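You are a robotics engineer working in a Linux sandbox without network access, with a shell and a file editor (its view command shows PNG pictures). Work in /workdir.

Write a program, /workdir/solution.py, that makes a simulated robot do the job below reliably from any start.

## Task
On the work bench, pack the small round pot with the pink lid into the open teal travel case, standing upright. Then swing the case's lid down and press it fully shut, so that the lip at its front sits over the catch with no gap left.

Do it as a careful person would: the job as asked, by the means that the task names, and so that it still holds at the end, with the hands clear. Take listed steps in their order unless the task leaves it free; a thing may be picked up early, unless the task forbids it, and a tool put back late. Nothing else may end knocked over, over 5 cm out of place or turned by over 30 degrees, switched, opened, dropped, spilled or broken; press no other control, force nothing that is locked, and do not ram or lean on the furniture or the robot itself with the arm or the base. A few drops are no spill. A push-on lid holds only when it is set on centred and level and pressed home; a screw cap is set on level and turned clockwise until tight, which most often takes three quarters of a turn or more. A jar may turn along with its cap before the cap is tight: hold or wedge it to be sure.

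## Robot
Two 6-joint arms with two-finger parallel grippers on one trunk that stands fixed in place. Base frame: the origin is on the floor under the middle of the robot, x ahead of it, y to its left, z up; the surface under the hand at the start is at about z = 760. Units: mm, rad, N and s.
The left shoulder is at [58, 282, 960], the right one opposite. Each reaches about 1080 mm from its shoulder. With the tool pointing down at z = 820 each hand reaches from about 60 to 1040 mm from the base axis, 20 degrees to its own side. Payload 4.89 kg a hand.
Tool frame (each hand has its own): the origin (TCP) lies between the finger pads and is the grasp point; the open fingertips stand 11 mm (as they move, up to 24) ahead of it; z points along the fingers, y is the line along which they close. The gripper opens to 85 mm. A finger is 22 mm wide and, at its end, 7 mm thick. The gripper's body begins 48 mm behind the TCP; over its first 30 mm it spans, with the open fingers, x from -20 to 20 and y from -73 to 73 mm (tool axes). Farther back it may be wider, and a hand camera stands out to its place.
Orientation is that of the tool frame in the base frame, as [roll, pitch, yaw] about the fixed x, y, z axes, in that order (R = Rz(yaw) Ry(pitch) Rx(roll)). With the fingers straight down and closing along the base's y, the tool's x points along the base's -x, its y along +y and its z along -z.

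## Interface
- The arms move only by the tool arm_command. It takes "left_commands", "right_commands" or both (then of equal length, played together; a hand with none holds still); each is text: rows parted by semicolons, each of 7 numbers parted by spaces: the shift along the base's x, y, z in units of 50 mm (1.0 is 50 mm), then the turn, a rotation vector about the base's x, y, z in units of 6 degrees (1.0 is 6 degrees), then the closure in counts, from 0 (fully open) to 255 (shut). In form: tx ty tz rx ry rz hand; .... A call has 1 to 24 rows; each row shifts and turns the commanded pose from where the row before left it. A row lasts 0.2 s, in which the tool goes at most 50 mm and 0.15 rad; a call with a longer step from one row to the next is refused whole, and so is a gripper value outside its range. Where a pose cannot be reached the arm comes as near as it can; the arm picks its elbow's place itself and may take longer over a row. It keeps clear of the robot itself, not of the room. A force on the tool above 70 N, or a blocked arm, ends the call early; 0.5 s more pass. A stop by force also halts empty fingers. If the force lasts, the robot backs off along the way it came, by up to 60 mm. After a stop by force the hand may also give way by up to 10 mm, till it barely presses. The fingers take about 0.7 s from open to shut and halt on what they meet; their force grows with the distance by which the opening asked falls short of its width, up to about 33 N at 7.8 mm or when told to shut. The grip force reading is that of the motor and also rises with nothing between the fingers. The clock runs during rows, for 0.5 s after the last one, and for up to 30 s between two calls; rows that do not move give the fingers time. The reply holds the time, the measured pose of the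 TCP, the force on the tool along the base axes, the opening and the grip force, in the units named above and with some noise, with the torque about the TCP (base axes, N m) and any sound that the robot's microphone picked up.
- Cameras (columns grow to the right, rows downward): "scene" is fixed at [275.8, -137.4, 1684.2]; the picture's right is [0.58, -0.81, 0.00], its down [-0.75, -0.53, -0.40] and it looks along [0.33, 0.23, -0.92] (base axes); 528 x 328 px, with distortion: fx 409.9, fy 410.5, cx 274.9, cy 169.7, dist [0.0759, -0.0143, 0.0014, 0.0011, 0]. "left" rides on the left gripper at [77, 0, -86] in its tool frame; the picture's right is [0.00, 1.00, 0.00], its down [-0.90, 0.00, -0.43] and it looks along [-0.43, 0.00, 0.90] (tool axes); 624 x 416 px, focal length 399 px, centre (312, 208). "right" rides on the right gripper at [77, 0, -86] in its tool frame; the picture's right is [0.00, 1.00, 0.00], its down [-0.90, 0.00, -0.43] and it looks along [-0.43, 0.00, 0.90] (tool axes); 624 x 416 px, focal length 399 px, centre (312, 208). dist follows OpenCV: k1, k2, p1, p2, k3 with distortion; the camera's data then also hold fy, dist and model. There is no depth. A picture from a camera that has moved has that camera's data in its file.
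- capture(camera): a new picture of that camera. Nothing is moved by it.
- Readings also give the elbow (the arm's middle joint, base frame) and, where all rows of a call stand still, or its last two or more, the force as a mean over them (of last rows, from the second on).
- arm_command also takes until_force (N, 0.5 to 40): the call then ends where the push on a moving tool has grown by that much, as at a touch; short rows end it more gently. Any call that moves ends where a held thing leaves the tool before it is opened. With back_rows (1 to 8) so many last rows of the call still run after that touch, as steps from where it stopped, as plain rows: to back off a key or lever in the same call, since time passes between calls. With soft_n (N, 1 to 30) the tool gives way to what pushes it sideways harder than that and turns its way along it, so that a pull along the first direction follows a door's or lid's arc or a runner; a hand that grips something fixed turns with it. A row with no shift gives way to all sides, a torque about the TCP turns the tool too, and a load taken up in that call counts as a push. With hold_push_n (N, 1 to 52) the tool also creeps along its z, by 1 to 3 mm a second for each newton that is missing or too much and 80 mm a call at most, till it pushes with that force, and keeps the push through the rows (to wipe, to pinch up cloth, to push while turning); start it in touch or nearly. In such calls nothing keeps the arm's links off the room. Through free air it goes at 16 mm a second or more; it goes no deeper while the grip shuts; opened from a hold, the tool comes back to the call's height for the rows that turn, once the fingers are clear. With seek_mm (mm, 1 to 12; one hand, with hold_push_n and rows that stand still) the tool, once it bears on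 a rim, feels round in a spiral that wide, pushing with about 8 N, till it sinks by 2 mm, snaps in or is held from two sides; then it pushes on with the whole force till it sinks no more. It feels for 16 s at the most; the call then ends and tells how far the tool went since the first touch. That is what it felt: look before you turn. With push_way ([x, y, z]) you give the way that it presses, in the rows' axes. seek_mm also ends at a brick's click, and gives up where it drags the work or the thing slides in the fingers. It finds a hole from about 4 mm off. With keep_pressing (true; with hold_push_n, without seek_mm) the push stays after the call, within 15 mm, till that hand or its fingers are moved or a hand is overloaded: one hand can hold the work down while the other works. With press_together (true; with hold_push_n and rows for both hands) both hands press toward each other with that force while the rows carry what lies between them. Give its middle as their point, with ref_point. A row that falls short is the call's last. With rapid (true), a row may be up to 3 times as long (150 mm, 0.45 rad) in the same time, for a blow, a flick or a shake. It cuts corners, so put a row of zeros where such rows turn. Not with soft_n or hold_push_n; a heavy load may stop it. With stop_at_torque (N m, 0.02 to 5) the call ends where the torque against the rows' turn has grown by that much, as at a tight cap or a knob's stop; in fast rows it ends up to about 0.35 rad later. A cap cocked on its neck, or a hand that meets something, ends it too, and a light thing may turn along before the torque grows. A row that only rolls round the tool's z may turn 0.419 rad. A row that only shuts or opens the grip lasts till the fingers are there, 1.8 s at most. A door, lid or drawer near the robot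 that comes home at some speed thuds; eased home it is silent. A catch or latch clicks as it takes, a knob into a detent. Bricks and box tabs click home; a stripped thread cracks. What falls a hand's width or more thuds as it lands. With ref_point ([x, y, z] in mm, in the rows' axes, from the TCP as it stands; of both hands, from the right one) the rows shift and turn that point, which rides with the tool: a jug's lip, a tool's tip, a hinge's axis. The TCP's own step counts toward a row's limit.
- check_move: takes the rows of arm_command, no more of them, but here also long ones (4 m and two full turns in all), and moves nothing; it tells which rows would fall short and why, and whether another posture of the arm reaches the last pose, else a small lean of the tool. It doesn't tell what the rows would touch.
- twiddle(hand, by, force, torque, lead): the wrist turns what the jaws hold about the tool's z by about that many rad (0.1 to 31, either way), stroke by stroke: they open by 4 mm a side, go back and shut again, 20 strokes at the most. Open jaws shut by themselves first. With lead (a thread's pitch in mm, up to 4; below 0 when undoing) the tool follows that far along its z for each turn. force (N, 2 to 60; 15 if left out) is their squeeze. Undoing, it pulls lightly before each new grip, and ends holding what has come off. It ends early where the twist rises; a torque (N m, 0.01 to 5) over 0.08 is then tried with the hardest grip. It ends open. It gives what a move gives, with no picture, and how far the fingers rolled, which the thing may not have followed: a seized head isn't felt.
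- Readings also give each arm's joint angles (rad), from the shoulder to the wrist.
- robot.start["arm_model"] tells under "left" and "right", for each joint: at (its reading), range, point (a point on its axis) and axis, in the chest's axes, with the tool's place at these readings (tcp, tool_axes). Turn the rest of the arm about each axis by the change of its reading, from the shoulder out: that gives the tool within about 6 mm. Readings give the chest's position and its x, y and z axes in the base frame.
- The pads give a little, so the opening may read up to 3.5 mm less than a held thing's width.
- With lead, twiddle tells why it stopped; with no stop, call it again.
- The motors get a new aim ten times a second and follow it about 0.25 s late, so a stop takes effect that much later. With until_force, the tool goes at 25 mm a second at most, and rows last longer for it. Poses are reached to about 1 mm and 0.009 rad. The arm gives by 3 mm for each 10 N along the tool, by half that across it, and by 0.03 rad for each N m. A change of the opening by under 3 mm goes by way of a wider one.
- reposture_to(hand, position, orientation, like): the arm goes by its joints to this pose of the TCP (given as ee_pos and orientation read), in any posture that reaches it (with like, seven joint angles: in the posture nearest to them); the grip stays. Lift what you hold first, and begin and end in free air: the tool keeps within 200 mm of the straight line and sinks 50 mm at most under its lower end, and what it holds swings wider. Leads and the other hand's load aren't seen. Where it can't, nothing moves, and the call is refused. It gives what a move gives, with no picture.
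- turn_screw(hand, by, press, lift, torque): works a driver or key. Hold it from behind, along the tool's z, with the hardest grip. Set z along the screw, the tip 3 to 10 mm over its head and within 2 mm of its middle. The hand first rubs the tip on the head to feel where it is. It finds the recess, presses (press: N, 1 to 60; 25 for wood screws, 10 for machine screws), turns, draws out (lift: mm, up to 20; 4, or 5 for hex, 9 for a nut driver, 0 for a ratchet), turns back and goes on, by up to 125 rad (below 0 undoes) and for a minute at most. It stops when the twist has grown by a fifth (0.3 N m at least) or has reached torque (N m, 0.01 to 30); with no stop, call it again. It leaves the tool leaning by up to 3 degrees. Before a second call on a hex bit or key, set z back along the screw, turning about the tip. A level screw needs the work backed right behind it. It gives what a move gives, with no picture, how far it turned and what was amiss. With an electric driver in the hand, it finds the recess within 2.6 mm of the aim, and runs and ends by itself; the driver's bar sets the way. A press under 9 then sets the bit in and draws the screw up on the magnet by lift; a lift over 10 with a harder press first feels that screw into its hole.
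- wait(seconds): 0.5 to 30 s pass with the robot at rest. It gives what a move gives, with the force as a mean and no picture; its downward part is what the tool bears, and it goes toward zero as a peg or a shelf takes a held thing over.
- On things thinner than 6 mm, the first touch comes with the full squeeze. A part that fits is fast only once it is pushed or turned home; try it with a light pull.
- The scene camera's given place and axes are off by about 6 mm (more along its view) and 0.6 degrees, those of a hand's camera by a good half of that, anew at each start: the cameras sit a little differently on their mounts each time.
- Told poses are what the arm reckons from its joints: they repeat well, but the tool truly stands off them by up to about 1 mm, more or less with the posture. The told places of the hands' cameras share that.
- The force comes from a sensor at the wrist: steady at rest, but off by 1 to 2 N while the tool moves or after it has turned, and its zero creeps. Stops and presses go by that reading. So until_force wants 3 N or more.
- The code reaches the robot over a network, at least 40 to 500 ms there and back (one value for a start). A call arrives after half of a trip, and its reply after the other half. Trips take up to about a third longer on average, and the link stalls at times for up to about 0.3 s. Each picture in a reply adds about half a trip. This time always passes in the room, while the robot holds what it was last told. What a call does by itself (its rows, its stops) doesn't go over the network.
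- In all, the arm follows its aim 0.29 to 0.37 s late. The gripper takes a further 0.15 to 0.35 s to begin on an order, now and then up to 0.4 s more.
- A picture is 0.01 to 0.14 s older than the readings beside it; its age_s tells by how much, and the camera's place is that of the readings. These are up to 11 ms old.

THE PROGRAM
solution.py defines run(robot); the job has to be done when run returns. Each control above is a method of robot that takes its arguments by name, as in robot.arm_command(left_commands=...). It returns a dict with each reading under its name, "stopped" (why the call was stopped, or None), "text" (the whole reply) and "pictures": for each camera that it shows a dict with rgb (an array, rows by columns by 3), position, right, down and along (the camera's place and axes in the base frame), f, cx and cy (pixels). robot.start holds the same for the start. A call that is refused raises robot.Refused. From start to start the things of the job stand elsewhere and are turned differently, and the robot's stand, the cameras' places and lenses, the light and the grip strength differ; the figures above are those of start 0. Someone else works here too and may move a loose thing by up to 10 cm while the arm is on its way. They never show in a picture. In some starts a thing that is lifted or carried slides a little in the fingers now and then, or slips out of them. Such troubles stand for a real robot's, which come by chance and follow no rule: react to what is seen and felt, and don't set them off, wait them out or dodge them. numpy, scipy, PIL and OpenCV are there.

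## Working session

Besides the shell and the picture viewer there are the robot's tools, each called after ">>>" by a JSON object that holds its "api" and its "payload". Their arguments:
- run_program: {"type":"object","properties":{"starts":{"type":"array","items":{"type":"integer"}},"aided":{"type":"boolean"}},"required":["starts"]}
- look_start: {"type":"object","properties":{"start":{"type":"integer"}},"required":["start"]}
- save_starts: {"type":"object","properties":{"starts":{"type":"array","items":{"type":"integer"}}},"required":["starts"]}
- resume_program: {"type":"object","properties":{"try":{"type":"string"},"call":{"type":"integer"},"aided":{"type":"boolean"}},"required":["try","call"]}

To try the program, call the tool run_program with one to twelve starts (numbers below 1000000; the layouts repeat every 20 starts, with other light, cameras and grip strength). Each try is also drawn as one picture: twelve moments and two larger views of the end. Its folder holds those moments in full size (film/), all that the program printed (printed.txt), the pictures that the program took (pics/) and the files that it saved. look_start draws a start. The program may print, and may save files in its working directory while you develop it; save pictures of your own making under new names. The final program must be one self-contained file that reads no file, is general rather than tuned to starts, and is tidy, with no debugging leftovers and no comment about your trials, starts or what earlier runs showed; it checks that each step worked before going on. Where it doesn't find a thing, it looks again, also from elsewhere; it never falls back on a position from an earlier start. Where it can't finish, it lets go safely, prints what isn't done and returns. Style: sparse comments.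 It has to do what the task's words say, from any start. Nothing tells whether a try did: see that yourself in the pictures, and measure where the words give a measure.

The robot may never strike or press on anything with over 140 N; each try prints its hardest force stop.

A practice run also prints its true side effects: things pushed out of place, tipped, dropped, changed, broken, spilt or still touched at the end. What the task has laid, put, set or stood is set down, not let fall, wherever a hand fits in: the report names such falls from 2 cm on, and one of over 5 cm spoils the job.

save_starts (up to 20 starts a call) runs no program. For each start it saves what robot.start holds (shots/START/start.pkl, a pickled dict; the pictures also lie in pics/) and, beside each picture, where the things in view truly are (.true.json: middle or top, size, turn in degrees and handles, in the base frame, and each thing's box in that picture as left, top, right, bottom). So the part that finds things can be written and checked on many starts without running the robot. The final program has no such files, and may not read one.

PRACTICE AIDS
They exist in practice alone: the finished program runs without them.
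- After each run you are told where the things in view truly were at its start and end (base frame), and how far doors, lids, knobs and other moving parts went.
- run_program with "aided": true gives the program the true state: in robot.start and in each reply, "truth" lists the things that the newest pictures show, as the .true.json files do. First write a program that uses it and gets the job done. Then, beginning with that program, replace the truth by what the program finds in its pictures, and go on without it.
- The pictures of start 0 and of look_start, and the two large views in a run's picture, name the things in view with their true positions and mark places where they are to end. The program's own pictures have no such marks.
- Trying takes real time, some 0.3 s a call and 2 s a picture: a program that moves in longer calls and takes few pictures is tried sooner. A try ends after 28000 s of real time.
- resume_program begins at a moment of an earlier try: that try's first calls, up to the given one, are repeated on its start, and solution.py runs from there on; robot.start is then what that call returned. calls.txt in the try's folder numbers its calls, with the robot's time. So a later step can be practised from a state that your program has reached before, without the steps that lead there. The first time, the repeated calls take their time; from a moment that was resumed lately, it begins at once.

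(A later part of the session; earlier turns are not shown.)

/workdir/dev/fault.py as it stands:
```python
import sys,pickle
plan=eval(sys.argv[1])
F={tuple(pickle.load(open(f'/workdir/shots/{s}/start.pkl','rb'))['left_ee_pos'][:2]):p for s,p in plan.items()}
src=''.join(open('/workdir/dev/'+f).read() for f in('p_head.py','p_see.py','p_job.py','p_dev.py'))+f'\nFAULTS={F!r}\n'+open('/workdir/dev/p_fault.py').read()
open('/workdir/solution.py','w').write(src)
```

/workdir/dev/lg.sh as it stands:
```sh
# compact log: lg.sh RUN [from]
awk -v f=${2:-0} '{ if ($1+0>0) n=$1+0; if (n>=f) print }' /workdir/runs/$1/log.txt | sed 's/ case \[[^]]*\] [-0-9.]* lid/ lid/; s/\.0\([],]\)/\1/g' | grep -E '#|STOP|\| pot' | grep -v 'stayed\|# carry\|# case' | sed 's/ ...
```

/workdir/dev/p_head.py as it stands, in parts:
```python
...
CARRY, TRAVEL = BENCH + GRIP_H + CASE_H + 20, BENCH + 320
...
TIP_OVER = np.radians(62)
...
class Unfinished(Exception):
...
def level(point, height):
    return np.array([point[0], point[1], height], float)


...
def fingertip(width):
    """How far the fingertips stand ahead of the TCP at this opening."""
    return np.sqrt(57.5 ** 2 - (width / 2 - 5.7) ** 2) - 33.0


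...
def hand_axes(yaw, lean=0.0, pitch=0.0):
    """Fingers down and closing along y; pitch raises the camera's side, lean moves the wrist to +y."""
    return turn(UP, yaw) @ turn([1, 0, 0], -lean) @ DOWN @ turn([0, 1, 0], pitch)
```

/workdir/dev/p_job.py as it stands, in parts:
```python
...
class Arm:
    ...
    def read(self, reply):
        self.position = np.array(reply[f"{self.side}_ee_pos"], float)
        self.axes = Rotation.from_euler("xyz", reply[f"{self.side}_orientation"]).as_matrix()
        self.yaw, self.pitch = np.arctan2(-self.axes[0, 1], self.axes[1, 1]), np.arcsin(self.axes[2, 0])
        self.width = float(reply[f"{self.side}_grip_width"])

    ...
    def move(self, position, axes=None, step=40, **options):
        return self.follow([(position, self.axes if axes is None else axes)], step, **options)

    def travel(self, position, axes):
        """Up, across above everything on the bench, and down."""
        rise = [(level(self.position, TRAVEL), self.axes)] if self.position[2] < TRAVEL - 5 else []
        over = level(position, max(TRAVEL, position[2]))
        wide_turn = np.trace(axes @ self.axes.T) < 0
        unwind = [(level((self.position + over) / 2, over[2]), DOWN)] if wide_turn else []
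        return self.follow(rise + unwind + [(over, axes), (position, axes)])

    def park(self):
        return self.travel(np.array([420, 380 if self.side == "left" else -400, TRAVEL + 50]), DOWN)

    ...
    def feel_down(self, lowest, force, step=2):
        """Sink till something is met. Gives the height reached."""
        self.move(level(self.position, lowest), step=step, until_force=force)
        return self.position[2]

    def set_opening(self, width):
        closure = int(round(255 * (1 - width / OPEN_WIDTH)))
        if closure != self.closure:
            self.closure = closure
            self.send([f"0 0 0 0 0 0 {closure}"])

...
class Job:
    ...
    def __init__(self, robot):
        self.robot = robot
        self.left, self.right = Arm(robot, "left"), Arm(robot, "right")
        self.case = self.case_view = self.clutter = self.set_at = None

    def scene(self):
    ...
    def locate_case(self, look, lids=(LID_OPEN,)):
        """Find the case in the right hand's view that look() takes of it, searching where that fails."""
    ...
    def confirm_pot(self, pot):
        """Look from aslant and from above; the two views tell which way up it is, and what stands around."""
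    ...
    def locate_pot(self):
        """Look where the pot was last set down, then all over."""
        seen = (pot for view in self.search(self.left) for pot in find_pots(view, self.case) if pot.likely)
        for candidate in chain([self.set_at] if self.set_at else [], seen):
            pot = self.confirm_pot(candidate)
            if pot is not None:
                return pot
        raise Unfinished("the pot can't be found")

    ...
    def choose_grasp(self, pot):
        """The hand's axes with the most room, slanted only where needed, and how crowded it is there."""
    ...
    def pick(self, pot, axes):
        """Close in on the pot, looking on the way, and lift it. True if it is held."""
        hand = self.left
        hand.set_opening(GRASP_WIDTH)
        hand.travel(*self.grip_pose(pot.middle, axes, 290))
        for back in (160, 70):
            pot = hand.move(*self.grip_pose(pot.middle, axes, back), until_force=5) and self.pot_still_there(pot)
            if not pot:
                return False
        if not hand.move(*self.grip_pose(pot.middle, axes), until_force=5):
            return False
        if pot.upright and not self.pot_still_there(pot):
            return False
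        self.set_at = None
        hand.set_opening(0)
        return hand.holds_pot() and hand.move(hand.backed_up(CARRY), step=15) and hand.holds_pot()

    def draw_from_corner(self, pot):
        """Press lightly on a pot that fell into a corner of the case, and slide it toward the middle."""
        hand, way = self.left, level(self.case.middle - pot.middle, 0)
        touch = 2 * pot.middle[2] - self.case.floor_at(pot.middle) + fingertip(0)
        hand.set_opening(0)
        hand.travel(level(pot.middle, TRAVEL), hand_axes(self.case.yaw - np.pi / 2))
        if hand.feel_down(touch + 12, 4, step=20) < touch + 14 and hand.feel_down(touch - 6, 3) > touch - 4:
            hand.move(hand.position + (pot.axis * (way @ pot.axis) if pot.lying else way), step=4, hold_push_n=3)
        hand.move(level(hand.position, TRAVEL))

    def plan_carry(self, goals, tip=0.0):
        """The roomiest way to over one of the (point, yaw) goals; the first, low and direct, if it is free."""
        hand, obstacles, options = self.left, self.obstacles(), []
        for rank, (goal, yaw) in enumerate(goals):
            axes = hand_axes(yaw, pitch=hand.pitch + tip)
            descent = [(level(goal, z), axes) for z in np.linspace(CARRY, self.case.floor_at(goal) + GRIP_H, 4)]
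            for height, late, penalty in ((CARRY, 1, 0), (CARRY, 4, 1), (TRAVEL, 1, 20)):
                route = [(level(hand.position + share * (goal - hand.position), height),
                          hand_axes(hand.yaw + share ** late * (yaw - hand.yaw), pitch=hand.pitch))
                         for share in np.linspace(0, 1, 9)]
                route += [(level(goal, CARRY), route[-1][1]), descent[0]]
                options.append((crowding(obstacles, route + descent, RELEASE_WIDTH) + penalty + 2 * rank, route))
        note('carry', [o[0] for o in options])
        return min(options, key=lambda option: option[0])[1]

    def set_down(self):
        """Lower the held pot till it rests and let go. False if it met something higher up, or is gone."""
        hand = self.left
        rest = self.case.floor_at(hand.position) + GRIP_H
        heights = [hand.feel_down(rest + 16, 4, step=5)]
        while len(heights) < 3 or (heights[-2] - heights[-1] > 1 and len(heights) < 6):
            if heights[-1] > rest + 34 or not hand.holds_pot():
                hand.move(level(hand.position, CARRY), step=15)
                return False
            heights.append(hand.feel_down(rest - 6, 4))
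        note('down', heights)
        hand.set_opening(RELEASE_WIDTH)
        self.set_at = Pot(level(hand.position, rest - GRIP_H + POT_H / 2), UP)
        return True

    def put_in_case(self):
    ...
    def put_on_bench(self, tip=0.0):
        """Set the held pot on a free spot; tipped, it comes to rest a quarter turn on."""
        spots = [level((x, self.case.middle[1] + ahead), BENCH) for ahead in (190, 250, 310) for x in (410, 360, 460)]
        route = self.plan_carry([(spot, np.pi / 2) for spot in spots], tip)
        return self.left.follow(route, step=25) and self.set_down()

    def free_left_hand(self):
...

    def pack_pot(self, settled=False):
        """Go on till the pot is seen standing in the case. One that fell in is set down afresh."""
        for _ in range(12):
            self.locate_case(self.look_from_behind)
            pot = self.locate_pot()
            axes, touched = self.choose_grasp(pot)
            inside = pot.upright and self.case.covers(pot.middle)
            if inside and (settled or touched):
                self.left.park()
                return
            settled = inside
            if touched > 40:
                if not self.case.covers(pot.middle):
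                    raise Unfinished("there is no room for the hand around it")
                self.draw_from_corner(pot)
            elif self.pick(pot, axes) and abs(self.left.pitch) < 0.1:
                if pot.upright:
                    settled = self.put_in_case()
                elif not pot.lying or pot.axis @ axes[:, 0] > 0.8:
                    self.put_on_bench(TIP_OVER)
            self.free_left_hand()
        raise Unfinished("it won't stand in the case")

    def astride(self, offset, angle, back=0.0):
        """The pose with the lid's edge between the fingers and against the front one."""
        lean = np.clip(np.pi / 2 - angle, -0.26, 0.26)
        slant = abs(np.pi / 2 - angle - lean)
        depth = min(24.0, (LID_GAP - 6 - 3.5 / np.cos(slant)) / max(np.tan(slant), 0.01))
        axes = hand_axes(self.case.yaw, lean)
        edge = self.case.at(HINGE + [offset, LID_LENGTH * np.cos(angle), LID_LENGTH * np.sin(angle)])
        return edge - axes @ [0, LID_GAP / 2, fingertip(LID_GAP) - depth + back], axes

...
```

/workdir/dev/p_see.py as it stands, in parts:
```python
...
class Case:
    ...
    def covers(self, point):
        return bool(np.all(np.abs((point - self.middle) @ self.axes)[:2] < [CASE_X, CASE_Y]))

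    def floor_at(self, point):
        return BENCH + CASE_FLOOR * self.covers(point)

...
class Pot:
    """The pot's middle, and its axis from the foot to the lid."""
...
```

>>> {"api": "run_program", "payload": {"starts": [45,40,44,49,50], "aided": true}}

```text
start 45: the program ran to its end; ended at 524 s after 268 calls; force stops 0; side effects: pot pink tipped; picture: runs/020_start45/film.png
truly, at the start (base frame, mm): pink-lidded travel pot middle [480.0, 183.0, 777.0], turned 180.0 degrees; case top [544.0, -38.0, 764.0], turned -170.0 degrees; travel case lid middle [560.0, -124.0, 872.0], turned to 108.0 degrees (shut 0.0, open 108.0); large white pump head middle [632.0, 210.0, 992.0], slid to -0.0 (shut 0.0, open 14.0); large white pump top middle [635.0, 205.0, 869.0], turned -146.0 degrees; white spray button middle [620.0, 350.0, 871.0], slid to -0.0 (shut 0.0, open 5.0); clear spray cover middle [620.0, 350.0, 867.0], turned 165.0 degrees; travel case snap lip middle [562.0, -138.0, 935.0], slid to -0.0 (shut 0.0, open 2.0); white spray top middle [620.0, 350.0, 813.0], turned 165.0 degrees; large white-topped pump bottle middle [635.0, 205.0, 858.0], turned -146.0 degrees; small orange pump middle [625.0, 435.0, 871.0], slid to -0.0 (shut 0.0, open 6.0); orange pump top middle [620.0, 435.0, 812.0], turned 4.0 degrees; small white-topped spray bottle middle [620.0, 350.0, 805.0], turned 165.0 degrees; pink spray button middle [620.0, 520.0, 871.0], slid to -0.0 (shut 0.0, open 5.0); pink pot lid middle [480.0, 183.0, 791.0], turned 180.0 degrees; clear spray cover middle [620.0, 520.0, 867.0], turned -170.0 degrees
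truly, at the end (base frame, mm): pink-lidded travel pot middle [576.0, -3.0, 785.0], turned -142.0 degrees; case top [546.0, -38.0, 764.0], turned -170.0 degrees; travel case lid middle [561.0, -124.0, 872.0], turned to 108.0 degrees (shut 0.0, open 108.0); large white pump head middle [632.0, 210.0, 992.0], slid to -0.0 (shut 0.0, open 14.0); white spray button middle [620.0, 350.0, 871.0], slid to -0.0 (shut 0.0, open 5.0); clear spray cover middle [620.0, 350.0, 867.0], turned 165.0 degrees; small orange pump middle [625.0, 435.0, 871.0], slid to -0.0 (shut 0.0, open 6.0); large white pump top middle [635.0, 205.0, 869.0], turned -146.0 degrees; white spray top middle [620.0, 350.0, 813.0], turned 165.0 degrees; orange pump top middle [620.0, 435.0, 812.0], turned 4.0 degrees; pink spray button middle [620.0, 520.0, 871.0], slid to -0.0 (shut 0.0, open 5.0); travel case snap lip middle [563.0, -138.0, 935.0], slid to -0.0 (shut 0.0, open 2.0); pink spray top middle [620.0, 520.0, 813.0], turned -170.0 degrees; small white-topped spray bottle middle [620.0, 350.0, 805.0], turned 165.0 degrees; small orange-topped lotion bottle middle [620.0, 435.0, 805.0], turned 4.0 degrees; large white-topped pump bottle middle [635.0, 205.0, 858.0], turned -146.0 degrees
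truly, parts that move: travel case lid turns from 0 (shut) to 108 (open) degrees: 108 at the start, 108 to 108 on the way, 108 at the end; large white pump head slides from 0 (shut) to 14 (open) mm: -0 at the start, -0 to -0 on the way, -0 at the end; white spray button slides from 0 (shut) to 5 (open) mm: -0 at the start, -0 to -0 on the way, -0 at the end; travel case snap lip slides from 0 (shut) to 2 (open) mm: -0 at the start, -0 to -0 on the way, -0 at the end; small orange pump slides from 0 (shut) to 6 (open) mm: -0 at the start, -0 to -0 on the way, -0 at the end; pink spray button slides from 0 (shut) to 5 (open) mm: -0 at the start, -0 to -0 on the way, -0 at the end; blue spray button slides from 0 (shut) to 5 (open) mm: -0 at the start, -0 to -0 on the way, -0 at the end
Not done: packing the pot and shutting the case (it won't stand in the case)

start 40: the program ran to its end; ended at 281 s after 131 calls; force stops 0; side effects: none; picture: runs/020_start40/film.png
truly, at the start (base frame, mm): pink-lidded travel pot middle [531.0, 150.0, 777.0], turned 180.0 degrees; case top [591.0, -20.0, 764.0], turned 180.0 degrees; travel case lid middle [591.0, -107.0, 872.0], turned to 108.0 degrees (shut 0.0, open 108.0); large white pump head middle [632.0, 210.0, 992.0], slid to -0.0 (shut 0.0, open 14.0); large white pump top middle [635.0, 205.0, 869.0], turned -146.0 degrees; travel case snap lip middle [591.0, -122.0, 935.0], slid to -0.0 (shut 0.0, open 2.0); white spray button middle [620.0, 350.0, 871.0], slid to -0.0 (shut 0.0, open 5.0); clear spray cover middle [620.0, 350.0, 867.0], turned 165.0 degrees; large white-topped pump bottle middle [635.0, 205.0, 858.0], turned -146.0 degrees; white spray top middle [620.0, 350.0,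 813.0], turned 165.0 degrees; small orange pump middle [625.0, 435.0, 871.0], slid to -0.0 (shut 0.0, open 6.0); orange pump top middle [620.0, 435.0, 812.0], turned 4.0 degrees; small white-topped spray bottle middle [620.0, 350.0, 805.0], turned 165.0 degrees; pink pot lid middle [531.0, 150.0, 791.0], turned 180.0 degrees; pink spray button middle [620.0, 520.0, 871.0], slid to -0.0 (shut 0.0, open 5.0); clear spray cover middle [620.0, 520.0, 867.0], turned -170.0 degrees
truly, at the end (base frame, mm): pink-lidded travel pot middle [591.0, -18.0, 781.0], turned -31.0 degrees; case top [591.0, -21.0, 764.0], turned -180.0 degrees; travel case lid middle [591.0, -19.0, 810.0], turned to -0.0 degrees (shut 0.0, open 108.0); large white pump head middle [632.0, 210.0, 992.0], slid to -0.0 (shut 0.0, open 14.0); white spray button middle [620.0, 350.0, 871.0], slid to -0.0 (shut 0.0, open 5.0); clear spray cover middle [620.0, 350.0, 867.0], turned 165.0 degrees; small orange pump middle [625.0, 435.0, 871.0], slid to -0.0 (shut 0.0, open 6.0); large white pump top middle [635.0, 205.0, 869.0], turned -146.0 degrees; white spray top middle [620.0, 350.0, 813.0], turned 165.0 degrees; orange pump top middle [620.0, 435.0, 812.0], turned 4.0 degrees; pink spray top middle [620.0, 520.0, 813.0], turned -170.0 degrees; small white-topped spray bottle middle [620.0, 350.0, 805.0], turned 165.0 degrees; small orange-topped lotion bottle middle [620.0, 435.0, 805.0], turned 4.0 degrees; large white-topped pump bottle middle [635.0, 205.0, 858.0], turned -146.0 degrees; small pink-topped spray bottle middle [620.0, 520.0, 805.0], turned -170.0 degrees
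truly, parts that move: travel case lid turns from 0 (shut) to 108 (open) degrees: 108 at the start, -0 to 108 on the way, -0 at the end; large white pump head slides from 0 (shut) to 14 (open) mm: -0 at the start, -0 to -0 on the way, -0 at the end; travel case snap lip slides from 0 (shut) to 2 (open) mm: -0 at the start, -0 to 0.4 on the way, 0 at the end; white spray button slides from 0 (shut) to 5 (open) mm: -0 at the start, -0 to -0 on the way, -0 at the end; small orange pump slides from 0 (shut) to 6 (open) mm: -0 at the start, -0 to -0 on the way, -0 at the end; pink spray button slides from 0 (shut) to 5 (open) mm: -0 at the start, -0 to -0 on the way, -0 at the end; blue spray button slides from 0 (shut) to 5 (open) mm: -0 at the start, -0 to -0 on the way, -0 at the end

start 44: the program ran to its end; ended at 313 s after 161 calls; force stops 0; side effects: pot pink was dropped, not set down; pink-lidded travel pot was let fall 5 cm into its place; picture: runs/020_start44/film.png
truly, at the start (base frame, mm): pink-lidded travel pot middle [409.0, 100.0, 777.0], turned 180.0 degrees; case top [469.0, -70.0, 764.0], turned 180.0 degrees; travel case lid middle [469.0, -157.0, 872.0], turned to 108.0 degrees (shut 0.0, open 108.0); large white pump head middle [632.0, 160.0, 992.0], slid to -0.0 (shut 0.0, open 14.0); travel case snap lip middle [469.0, -172.0, 935.0], slid to -0.0 (shut 0.0, open 2.0); large white pump top middle [635.0, 155.0, 869.0], turned -146.0 degrees; large white-topped pump bottle middle [635.0, 155.0, 858.0], turned -146.0 degrees; white spray button middle [620.0, 300.0, 871.0], slid to -0.0 (shut 0.0, open 5.0); clear spray cover middle [620.0, 300.0, 867.0], turned 165.0 degrees; white spray top middle [620.0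, 300.0, 813.0], turned 165.0 degrees; pink pot lid middle [409.0, 100.0, 791.0], turned 180.0 degrees; travel case middle [469.0, -70.0, 784.0], turned 180.0 degrees; small orange pump middle [625.0, 385.0, 871.0], slid to -0.0 (shut 0.0, open 6.0); small white-topped spray bottle middle [620.0, 300.0, 805.0], turned 165.0 degrees; blue cleaning cloth middle [642.0, -312.0, 763.0], its own corners [[538.0, -214.0, 763.0], [542.0, -411.0, 763.0], [741.0, -407.0, 763.0], [736.0, -210.0, 764.0]], 100% lying open; orange pump top middle [620.0, 385.0, 812.0], turned 4.0 degrees
truly, at the end (base frame, mm): case top [469.0, -70.0, 764.0], turned -180.0 degrees; travel case lid middle [469.0, -69.0, 810.0], turned to -0.0 degrees (shut 0.0, open 108.0); small orange pump middle [625.0, 385.0, 871.0], slid to -0.0 (shut 0.0, open 6.0); large white pump head middle [632.0, 160.0, 992.0], slid to -0.0 (shut 0.0, open 14.0); white spray button middle [620.0, 300.0, 871.0], slid to -0.0 (shut 0.0, open 5.0); clear spray cover middle [620.0, 300.0, 867.0], turned 165.0 degrees; pink spray button middle [620.0, 470.0, 871.0], slid to -0.0 (shut 0.0, open 5.0); clear spray cover middle [620.0, 470.0, 867.0], turned -170.0 degrees; orange pump top middle [620.0, 385.0, 812.0], turned 4.0 degrees; white spray top middle [620.0, 300.0, 813.0], turned 165.0 degrees; pink spray top middle [620.0, 470.0, 813.0], turned -170.0 degrees; large white pump top middle [635.0, 155.0, 869.0], turned -146.0 degrees; small orange-topped lotion bottle middle [620.0, 385.0, 805.0], turned 4.0 degrees; small white-topped spray bottle middle [620.0, 300.0, 805.0], turned 165.0 degrees; small pink-topped spray bottle middle [620.0, 470.0, 805.0], turned -170.0 degrees; large white-topped pump bottle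 middle [635.0, 155.0, 858.0], turned -146.0 degrees
truly, parts that move: travel case lid turns from 0 (shut) to 108 (open) degrees: 108 at the start, -0 to 108 on the way, -0 at the end; large white pump head slides from 0 (shut) to 14 (open) mm: -0 at the start, -0 to -0 on the way, -0 at the end; travel case snap lip slides from 0 (shut) to 2 (open) mm: -0 at the start, -0 to 0.5 on the way, 0 at the end; white spray button slides from 0 (shut) to 5 (open) mm: -0 at the start, -0 to -0 on the way, -0 at the end; small orange pump slides from 0 (shut) to 6 (open) mm: -0 at the start, -0 to -0 on the way, -0 at the end; pink spray button slides from 0 (shut) to 5 (open) mm: -0 at the start, -0 to -0 on the way, -0 at the end

start 49: the program ran to its end; ended at 127 s after 73 calls; force stops 0; side effects: none; picture: runs/020_start49/film.png
truly, at the start (base frame, mm): pink-lidded travel pot middle [400.0, 150.0, 777.0], turned 180.0 degrees; case top [460.0, -20.0, 764.0], turned -180.0 degrees; travel case lid middle [460.0, -107.0, 872.0], turned to 108.0 degrees (shut 0.0, open 108.0); large white pump head middle [581.0, 210.0, 992.0], slid to -0.0 (shut 0.0, open 14.0); travel case snap lip middle [460.0, -121.0, 935.0], slid to -0.0 (shut 0.0, open 2.0); large white pump top middle [585.0, 205.0, 869.0], turned -146.0 degrees; white spray button middle [570.0, 350.0, 871.0], slid to -0.0 (shut 0.0, open 5.0); clear spray cover middle [570.0, 350.0, 867.0], turned 165.0 degrees; large white-topped pump bottle middle [585.0, 205.0, 858.0], turned -146.0 degrees; white spray top middle [570.0, 350.0, 813.0], turned 165.0 degrees; small orange pump middle [575.0, 435.0, 871.0], slid to -0.0 (shut 0.0, open 6.0); orange pump top middle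 [570.0, 435.0, 812.0], turned 4.0 degrees; blue cleaning cloth middle [593.0, -262.0, 763.0], its own corners [[488.0, -164.0, 763.0], [492.0, -361.0, 763.0], [691.0, -357.0, 763.0], [686.0, -160.0, 764.0]], 100% lying open; small white-topped spray bottle middle [570.0, 350.0, 805.0], turned 165.0 degrees; pink spray button middle [570.0, 520.0, 871.0], slid to -0.0 (shut 0.0, open 5.0); clear spray cover middle [570.0, 520.0, 867.0], turned -170.0 degrees
truly, at the end (base frame, mm): case top [460.0, -20.0, 764.0], turned -180.0 degrees; travel case lid middle [460.0, -18.0, 810.0], turned to -0.0 degrees (shut 0.0, open 108.0); large white pump head middle [581.0, 210.0, 992.0], slid to -0.0 (shut 0.0, open 14.0); small orange pump middle [575.0, 435.0, 871.0], slid to -0.0 (shut 0.0, open 6.0); large white pump top middle [585.0, 205.0, 869.0], turned -146.0 degrees; white spray top middle [570.0, 350.0, 813.0], turned 165.0 degrees; orange pump top middle [570.0, 435.0, 812.0], turned 4.0 degrees; pink spray button middle [570.0, 520.0, 871.0], slid to -0.0 (shut 0.0, open 5.0); pink spray top middle [570.0, 520.0, 813.0], turned -170.0 degrees; small white-topped spray bottle middle [570.0, 350.0, 805.0], turned 165.0 degrees; small orange-topped lotion bottle middle [570.0, 435.0, 805.0], turned 4.0 degrees; large white-topped pump bottle middle [585.0, 205.0, 858.0], turned -146.0 degrees; small pink-topped spray bottle middle [570.0, 520.0, 805.0], turned -170.0 degrees; blue cleaning cloth middle [593.0, -262.0, 763.0], its own corners [[488.0, -164.0, 763.0], [492.0, -361.0, 763.0], [691.0, -357.0, 763.0], [686.0, -160.0, 764.0]], 100% lying open; white pot lid middle [670.0, 520.0, 791.0], turned 180.0 degrees
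truly, parts that move: travel case lid turns from 0 (shut) to 108 (open) degrees: 108 at the start, -0 to 108 on the way, -0 at the end; large white pump head slides from 0 (shut) to 14 (open) mm: -0 at the start, -0 to -0 on the way, -0 at the end; travel case snap lip slides from 0 (shut) to 2 (open) mm: -0 at the start, -0 to 0.3 on the way, 0 at the end; white spray button slides from 0 (shut) to 5 (open) mm: -0 at the start, -0 to -0 on the way, -0 at the end; small orange pump slides from 0 (shut) to 6 (open) mm: -0 at the start, -0 to -0 on the way, -0 at the end; pink spray button slides from 0 (shut) to 5 (open) mm: -0 at the start, -0 to -0 on the way, -0 at the end

start 50: the program ran to its end; ended at 335 s after 160 calls; force stops 0; side effects: none; picture: runs/020_start50/film.png
truly, at the start (base frame, mm): pink-lidded travel pot middle [390.0, 200.0, 777.0], turned 180.0 degrees; case top [450.0, 30.0, 764.0], turned -180.0 degrees; travel case lid middle [450.0, -57.0, 872.0], turned to 108.0 degrees (shut 0.0, open 108.0); large white pump head middle [581.0, 260.0, 992.0], slid to -0.0 (shut 0.0, open 14.0); travel case snap lip middle [450.0, -71.0, 935.0], slid to -0.0 (shut 0.0, open 2.0); large white pump top middle [585.0, 255.0, 869.0], turned -146.0 degrees; white spray button middle [570.0, 400.0, 871.0], slid to -0.0 (shut 0.0, open 5.0); clear spray cover middle [570.0, 400.0, 867.0], turned 165.0 degrees; white spray top middle [570.0, 400.0, 813.0], turned 165.0 degrees; small orange pump middle [575.0, 485.0, 871.0], slid to -0.0 (shut 0.0, open 6.0); large white-topped pump bottle middle [585.0, 255.0, 858.0], turned -146.0 degrees; orange pump top middle [570.0, 485.0, 812.0], turned 4.0 degrees; small white-topped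 spray bottle middle [570.0, 400.0, 805.0], turned 165.0 degrees; pink spray button middle [570.0, 570.0, 871.0], slid to -0.0 (shut 0.0, open 5.0); clear spray cover middle [570.0, 570.0, 867.0], turned -170.0 degrees; small orange-topped lotion bottle middle [570.0, 485.0, 805.0], turned 4.0 degrees
truly, at the end (base frame, mm): pink-lidded travel pot middle [449.0, 32.0, 781.0], turned 104.0 degrees; case top [450.0, 31.0, 764.0], turned -180.0 degrees; travel case lid middle [450.0, 32.0, 810.0], turned to -0.0 degrees (shut 0.0, open 108.0); large white pump head middle [581.0, 260.0, 992.0], slid to -0.0 (shut 0.0, open 14.0); large white pump top middle [585.0, 255.0, 869.0], turned -146.0 degrees; white spray button middle [570.0, 400.0, 871.0], slid to -0.0 (shut 0.0, open 5.0); clear spray cover middle [570.0, 400.0, 867.0], turned 165.0 degrees; white spray top middle [570.0, 400.0, 813.0], turned 165.0 degrees; orange pump top middle [570.0, 485.0, 812.0], turned 4.0 degrees; large white-topped pump bottle middle [585.0, 255.0, 858.0], turned -146.0 degrees; small white-topped spray bottle middle [570.0, 400.0, 805.0], turned 165.0 degrees; pink spray top middle [570.0, 570.0, 813.0], turned -170.0 degrees; small orange-topped lotion bottle middle [570.0, 485.0, 805.0], turned 4.0 degrees; small pink-topped spray bottle middle [570.0, 570.0, 805.0], turned -170.0 degrees; travel case snap lip middle [450.0, 97.0, 804.0], slid to 0.0 (shut 0.0, open 2.0); blue cleaning cloth middle [593.0, -212.0, 763.0], its own corners [[488.0, -114.0, 763.0], [492.0, -311.0, 763.0], [691.0, -307.0, 763.0], [686.0, -110.0, 764.0]], 100% lying open
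truly, parts that move: travel case lid turns from 0 (shut) to 108 (open) degrees: 108 at the start, -0 to 108 on the way, -0 at the end; large white pump head slides from 0 (shut) to 14 (open) mm: -0 at the start, -0 to -0 on the way, -0 at the end; travel case snap lip slides from 0 (shut) to 2 (open) mm: -0 at the start, -0 to 0.1 on the way, 0 at the end; white spray button slides from 0 (shut) to 5 (open) mm: -0 at the start, -0 to -0 on the way, -0 at the end; small orange pump slides from 0 (shut) to 6 (open) mm: -0 at the start, -0 to -0 on the way, -0 at the end; pink spray button slides from 0 (shut) to 5 (open) mm: -0 at the start, -0 to -0 on the way, -0 at the end
```

```bash
cd /workdir/dev && bash lg.sh 020_start45 24 150 | sed -E 's/(# grasp).*\) ([0-9]+)$/\1 \2/; s/(# grasp).*/\1/' | head -75; grep '# grasp' ../runs/020_start45/log.txt | python3 -c "
import sys
for l in sys.stdin:
    a,b=l.split('grasp ')[1].rsplit(' ',1); a=eval(a); b=int(b); print(b, a[b], end=' ; ')"; for s in 44 49 50 40; do echo; echo $s; grep -A2 'STAGED' ../runs/020_start$s/log.txt | cut -c1-170; grep -A3 'STAGED' ../runs/020_start$s/log.txt | tail -1 | cut -c1-170; grep '# confirm' ../runs/020_start$s/log.txt; done
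```

```text
      # STAGED DROP 3 10 10
25 [43.9] l [546.8, -34.6, 856.2] w44.0 | pot [547, -35, 846] 0
26 [45.7] l [546.4, -34.9, 857] w44.0 | pot [540, -35, 848] 36
27 [47.3] l [546.6, -34.9, 856.9] w65.6 | pot [573, -4, 785] 88
28 [49.3] l [546.4, -34.8, 876.4] w65.6 | pot [574, -3, 785] 89
      # pot 1129.20 (([634.3, 514.1, 782], [1, 0.3, 0], 0.45, True))
      # pot 1151.70 (([625.6, 518.1, 778], [-0, -0, -1], 0.40, True))
      # pot 1133.80 (([574.4, -6.2, 786], [-0.5, 0.9, 0], 0.63, True), ([574.1, -6.2, 786], [-0.5, 0.9, 0], 0.63, True))
      # pot 1156.20 (([573.2, -2.9, 786], [-0.7, 0.7, 0], 0.72, True))
      # confirm [573.2, -2.9, 786] [-0.7, 0.7, 0]
      # grasp
      # pot 951.60 (([575.3, -2.6, 786], [-0.7, 0.7, 0], 0.72, True))
      # pot 862.40 (([576.3, -5.3, 786], [-0.7, 0.7, 0], 0.51, True))
53 [96.3] l [575.7, -4.5, 818.9] w66.0 uf5 STOP stopped in row 2 (left hand): 
      # pot 1129.20 (([632.9, 514.1, 782], [1, 0.3, 0], 0.44, True))
      # pot 1152.20 (([625.9, 518.4, 778], [-0, -0, -1], 0.41, True))
      # pot 1132.40 (([573.7, -5.5, 786], [-0.5, 0.9, 0], 0.62, True), ([574.3, -5.1, 786], [-0.5, 0.9, 0], 0.61, True))
      # pot 1156.10 (([574.2, -2.9, 786], [-0.7, 0.7, 0], 0.72, True))
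      # confirm [574.2, -2.9, 786] [-0.7, 0.7, 0]
      # grasp
      # pot 951.80 (([575.4, -3.5, 786], [-0.7, 0.7, 0], 0.72, True))
      # pot 861.80 (([576.6, -5.3, 786], [-0.7, 0.7, 0], 0.50, True))
74 [137.5] l [575.8, -4.5, 819] w66.0 uf5 STOP stopped in row 2 (left hand): 
      # pot 1129.60 (([746.3, 553.1, 782], [1, -0.3, 0], 0.56, False), ([634.5, 513.9, 782], [1, 0.3, 0], 0.45, True))
      # pot 1151.90 (([625.5, 517.5, 778], [-0, -0, -1], 0.40, True))
      # pot 1134.20 (([574.2, -5.9, 786], [-0.5, 0.9, 0], 0.65, True), ([573.9, -5.3, 786], [-0.5, 0.9, 0], 0.64, True))
      # pot 1156.00 (([574.6, -2.8, 786], [-0.7, 0.7, 0], 0.72, True))
      # confirm [574.6, -2.8, 786] [-0.7, 0.7, 0]
      # grasp
      # pot 952.10 (([575.6, -3.2, 786], [-0.7, 0.7, 0], 0.71, True))
      # pot 862.10 (([576.7, -4.7, 786], [-0.7, 0.7, 0], 0.54, True))
95 [178.9] l [576.1, -3.8, 819.3] w66.0 uf5 STOP stopped in row 2 (left hand): 
      # pot 1129.50 (([632.1, 513.5, 782], [1, 0.3, 0], 0.44, True))
      # pot 1151.70 (([625.5, 518.7, 778], [-0, -0, -1], 0.41, True))
      # pot 1133.20 (([574.5, -6.1, 786], [-0.5, 0.9, 0], 0.62, True), ([573.9, -5.5, 786], [-0.5, 0.9, 0], 0.61, True))
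      # pot 1156.30 (([574.8, -1.6, 786], [-0.7, 0.7, 0], 0.72, True))
      # confirm [574.8, -1.6, 786] [-0.7, 0.7, 0]
      # grasp
      # pot 951.60 (([575.8, -3.7, 786], [-0.7, 0.7, 0], 0.73, True))
      # pot 861.80 (([578.3, -9.4, 786], [-0.5, 0.9, 0], 0.49, True))
116 [219.6] l [577, -8, 819] w66.0 uf5 STOP stopped in row 2 (left hand):  | pot [575, -3, 785] 89
      # pot 1128.90 (([632.8, 514.3, 782], [1, 0.3, 0], 0.44, True))
      # pot 1152.30 ()
      # pot 1132.50 (([574.7, -5.7, 786], [-0.5, 0.9, 0], 0.65, True), ([574.5, -6.2, 786], [-0.5, 0.9, 0], 0.64, True))
      # pot 1156.70 (([573.7, -2.9, 786], [-0.7, 0.7, 0], 0.72, True))
      # confirm [573.7, -2.9, 786] [-0.7, 0.7, 0]
      # grasp
      # pot 952.30 (([576, -3.5, 786], [-0.7, 0.7, 0], 0.72, True))
      # pot 861.70 (([577, -5.3, 786], [-0.7, 0.7, 0], 0.51, True))
137 [260.6] l [576.8, -4.2, 819.5] w66.0 uf5 STOP stopped in row 2 (left hand): 
      # pot 1129.10 (([634, 513.3, 782], [1, 0.3, 0], 0.45, True))
      # pot 1152.60 ()
      # pot 1133.10 (([575.1, -5.6, 786], [-0.5, 0.9, 0], 0.65, True), ([574.8, -5.1, 786], [-0.5, 0.9, 0], 0.65, True))
      # pot 1155.80 (([574.7, -3, 786], [-0.7, 0.7, 0], 0.74, True))
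      # confirm [574.7, -3, 786] [-0.7, 0.7, 0]
      # grasp
      # pot 952.30 (([575.9, -3.1, 786], [-0.7, 0.7, 0], 0.72, True))
      # pot 861.30 (([577.2, -5.2, 786], [-0.7, 0.7, 0], 0.52, True))
158 [303.7] l [577, -4.1, 818.9] w66.0 uf5 STOP stopped in row 2 (left hand): 
      # pot 1128.70 (([633.8, 513.5, 782], [1, 0.3, 0], 0.45, True))
      # pot 1152.60 (([625.7, 518.6, 778], [-0, -0, -1], 0.41, True))
      # pot 1132.20 (([574.8, -5.9, 786], [-0.5, 0.9, 0], 0.61, True), ([574.7, -6.3, 786], [-0.5, 0.9, 0], 0.60, True))
      # pot 1156.20 (([574.8, -2.9, 786], [-0.7, 0.7, 0], 0.73, True))
      # confirm [574.8, -2.9, 786] [-0.7, 0.7, 0]
      # grasp
      # pot 951.80 (([575.7, -2.7, 786], [-0.7, 0.7, 0], 0.72, True))
      # pot 861.90 (([576.8, -5.4, 786], [-0.7, 0.7, 0], 0.53, True))
179 [345.5] l [577, -4.5, 819] w66.0 uf5 STOP stopped in row 2 (left hand): 
      # pot 1130.00 (([632.2, 514.3, 782], [1, 0.3, 0], 0.44, True))
      # pot 1151.60 (([626, 518.3, 778], [-0, -0, -1], 0.41, True))
      # pot 1133.80 (([575.3, -5.5, 786], [-0.5, 0.9, 0], 0.66, True), ([575, -4.9, 786], [-0.5, 0.9, 0], 0.66, True))
      # pot 1155.60 (([575.5, -2.7, 786], [-0.7, 0.7, 0], 0.73, True))
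      # confirm [575.5, -2.7, 786] [-0.7, 0.7, 0]
      # grasp
      # pot 951.50 (([576.2, -3.3, 786], [-0.7, 0.7, 0], 0.71, True))
11 0 ; 5 14 ; 5 14 ; 5 15 ; 6 16 ; 5 14 ; 5 14 ; 5 14 ; 5 15 ; 5 14 ; 5 15 ; 5 14 ; 
44
      # STAGED DROP 3 10 10
25 [45.3] l [467.2, -71.8, 856.1] F[-0.3, -0.4, -3.0] w43.9 | pot [467.0, -73.0, 845.0] 0 case [469.0, -70.0, 764.0] 180.0 lid 108.0
26 [47.1] l [467.2, -72.0, 856.2] F[-0.2, -1.6, -2.8] w43.9 | pot [471.0, -73.0, 846.0] 24 case [469.0, -70.0, 764.0] 180.0 lid 108.0
27 [48.7] l [467.0, -71.9, 856.2] F[0.3, -1.3, -2.5] w64.8 | pot [447.0, -33.0, 786.0] 87 case [469.0, -70.0, 764.0] 180.0 lid 108.0
      # confirm [409.9, 99.0, 778.0] [0.0, 0.0, 1.0]
      # confirm [448.0, -30.8, 786.0] [-1.0, -0.3, 0.0]
      # confirm [412.9, 120.3, 782.0] [-1.0, 0.0, 0.0]
      # confirm [415.4, 124.8, 778.0] [0.0, 0.0, 1.0]
      # confirm [468.3, -74.3, 782.0] [0.0, 0.0, 1.0]

49
      # STAGED DROP 3 10 10
25 [43.0] l [460.3, -17.8, 856.1] F[-2.4, -3.3, -2.8] w43.9 | pot [460.0, -19.0, 844.0] 0 case [460.0, -20.0, 764.0] -180.0 lid 108.0
26 [44.9] l [485.5, -5.2, 855.5] F[-3.4, -3.1, -2.8] w43.9 | pot [488.0, -6.0, 844.0] 18 case [460.0, -20.0, 764.0] -180.0 lid 108.0
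27 [46.4] l [484.9, -4.9, 855.5] F[-3.3, -2.8, -2.1] w65.5 | pot [482.0, -6.0, 781.0] 0 case [460.0, -20.0, 764.0] 180.0 lid 108.0
      # confirm [399.8, 151.5, 778.0] [0.0, 0.0, 1.0]
      # confirm [482.9, -4.7, 782.0] [0.0, 0.0, 1.0]

50
      # STAGED DROP 3 10 10
25 [48.7] l [448.2, 34.6, 857.0] F[-0.6, 0.7, 2.7] w43.9 | pot [448.0, 32.0, 846.0] 0 case [450.0, 30.0, 764.0] -180.0 lid 108.0
26 [50.6] l [423.2, 46.6, 856.5] F[0.7, 0.7, 2.9] w43.9 | pot [419.0, 44.0, 846.0] 21 case [450.0, 30.0, 764.0] -180.0 lid 108.0
27 [52.3] l [423.4, 46.7, 856.5] F[1.0, 0.5, 3.0] w64.9 | pot [498.0, 43.0, 783.0] 180 case [450.0, 30.0, 764.0] 180.0 lid 108.0
      # confirm [387.2, 199.4, 778.0] [0.0, 0.0, 1.0]
      # confirm [494.4, 41.8, 782.0] [-0.0, -0.0, -1.0]
      # confirm [407.5, 225.8, 782.0] [-0.0, -1.0, 0.0]
      # confirm [409.8, 229.5, 778.0] [0.0, 0.0, 1.0]
      # confirm [447.5, 31.8, 782.0] [0.0, 0.0, 1.0]

40
      # STAGED DROP 1 5 5
20 [41.8] l [530.3, 150.8, 855.9] F[-0.6, 0.2, -0.5] w42.4 | pot [531.0, 150.0, 845.0] 0 case [591.0, -20.0, 764.0] 180.0 lid 108.0
21 [43.4] l [530.3, 150.8, 855.8] F[-0.3, 0.4, -0.4] w55.6 | pot [444.0, 58.0, 781.0] 89 case [591.0, -20.0, 764.0] 180.0 lid 108.0
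22 [45.4] l [530.3, 150.8, 855.8] F[-0.2, 0.3, -0.3] w0.0 | pot [445.0, 58.0, 781.0] 89 case [591.0, -20.0, 764.0] 180.0 lid 108.0
      # confirm [531.9, 150.5, 778.0] [0.0, 0.0, 1.0]
      # confirm [445.7, 58.7, 782.0] [0.7, 0.7, 0.0]
      # confirm [406.2, 178.9, 778.0] [0.0, 0.0, 1.0]
      # confirm [591.3, -17.0, 782.0] [0.0, 0.0, 1.0]
```

```bash
cd /workdir/dev && python3 - <<'E'
s=open('p_job.py').read()
def rep(a,b):
    global s
    assert s.count(a)==1,a
    s=s.replace(a,b)
a=s.index('    def draw_from_corner'); b=s.index('    def plan_carry(')
s=s[:a]+'''    def draw_from_corner(self, pot):
        """Press lightly on a pot that fell into a corner of the case, and slide or roll it toward the middle."""
        hand, way = self.left, level(self.case.middle - pot.middle, 0)
        way /= np.linalg.norm(way)
        touch = 2 * pot.middle[2] - self.case.floor_at(pot.middle) + fingertip(0)
        hand.set_opening(0)
        hand.travel(level(pot.middle - 7 * way, TRAVEL), hand_axes(self.case.yaw - np.pi / 2))
        if hand.feel_down(touch + 12, 4, step=20) < touch + 14 and hand.feel_down(touch - 6, 3) > touch - 4:
            hand.move(hand.position + 32 * way, step=3, hold_push_n=3)
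        hand.move(level(hand.position, TRAVEL))

'''+s[b:]
a=s.index('    def pack_pot'); b=s.index('    def astride(')
s=s[:a]+'''    def pack_pot(self, settled=False):
        """Go on till the pot is seen standing in the case. One that fell in is set down afresh."""
        missed = False
        for _ in range(12):
            self.locate_case(self.look_from_behind)
            pot = self.locate_pot()
            axes, touched = self.choose_grasp(pot)
            inside = self.case.covers(pot.middle)
            if inside and pot.upright and (settled or touched):
                self.left.park()
                return
            if touched > 40 and not inside:
                raise Unfinished("there is no room for the hand around it")
            cornered = inside and touched > (0 if missed else 40)
            missed = not cornered and not self.pick(pot, axes)
            settled = inside and pot.upright
            if cornered:
                self.draw_from_corner(pot)
            elif not missed and abs(self.left.pitch) < 0.1:
                if pot.upright:
                    settled = self.put_in_case()
                elif not pot.lying or pot.axis @ axes[:, 0] > 0.8:
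                    self.put_on_bench(TIP_OVER)
            self.free_left_hand()
        raise Unfinished("it won't stand in the case")

'''+s[b:]
rep("        self.set_at = None\n        hand.set_opening(0)","        hand.set_opening(0)")
rep("self.case = self.case_view = self.clutter = self.set_at = None","self.case = self.case_view = self.clutter = self.pot = None")
rep("self.set_at = Pot(level","self.pot = Pot(level")
rep('''        """Look where the pot was last set down, then all over."""''','''        """Look where the pot last was, then all over."""''')
rep('''chain([self.set_at] if self.set_at else [], seen):
            pot = self.confirm_pot(candidate)
            if pot is not None:
                return pot
''','''chain([self.pot] if self.pot else [], seen):
            self.pot = self.confirm_pot(candidate)
            if self.pot is not None:
                return self.pot
''')
open('p_job.py','w').write(s)
E
python3 fault.py "{45:{3:(1,(0,0,0,0,1.2,0))}, 51:{3:(1,(-0.2,-0.1,0,0,1.1,0))}, 52:{3:(1,(0.2,0.1,0,0,-1.1,0))}, 53:{3:(1,(-0.2,0.1,0,0,1.1,0))}, 54:{3:(1,(0.2,-0.1,0,0,-1.1,0))}}"
```

```text
(no output)
```

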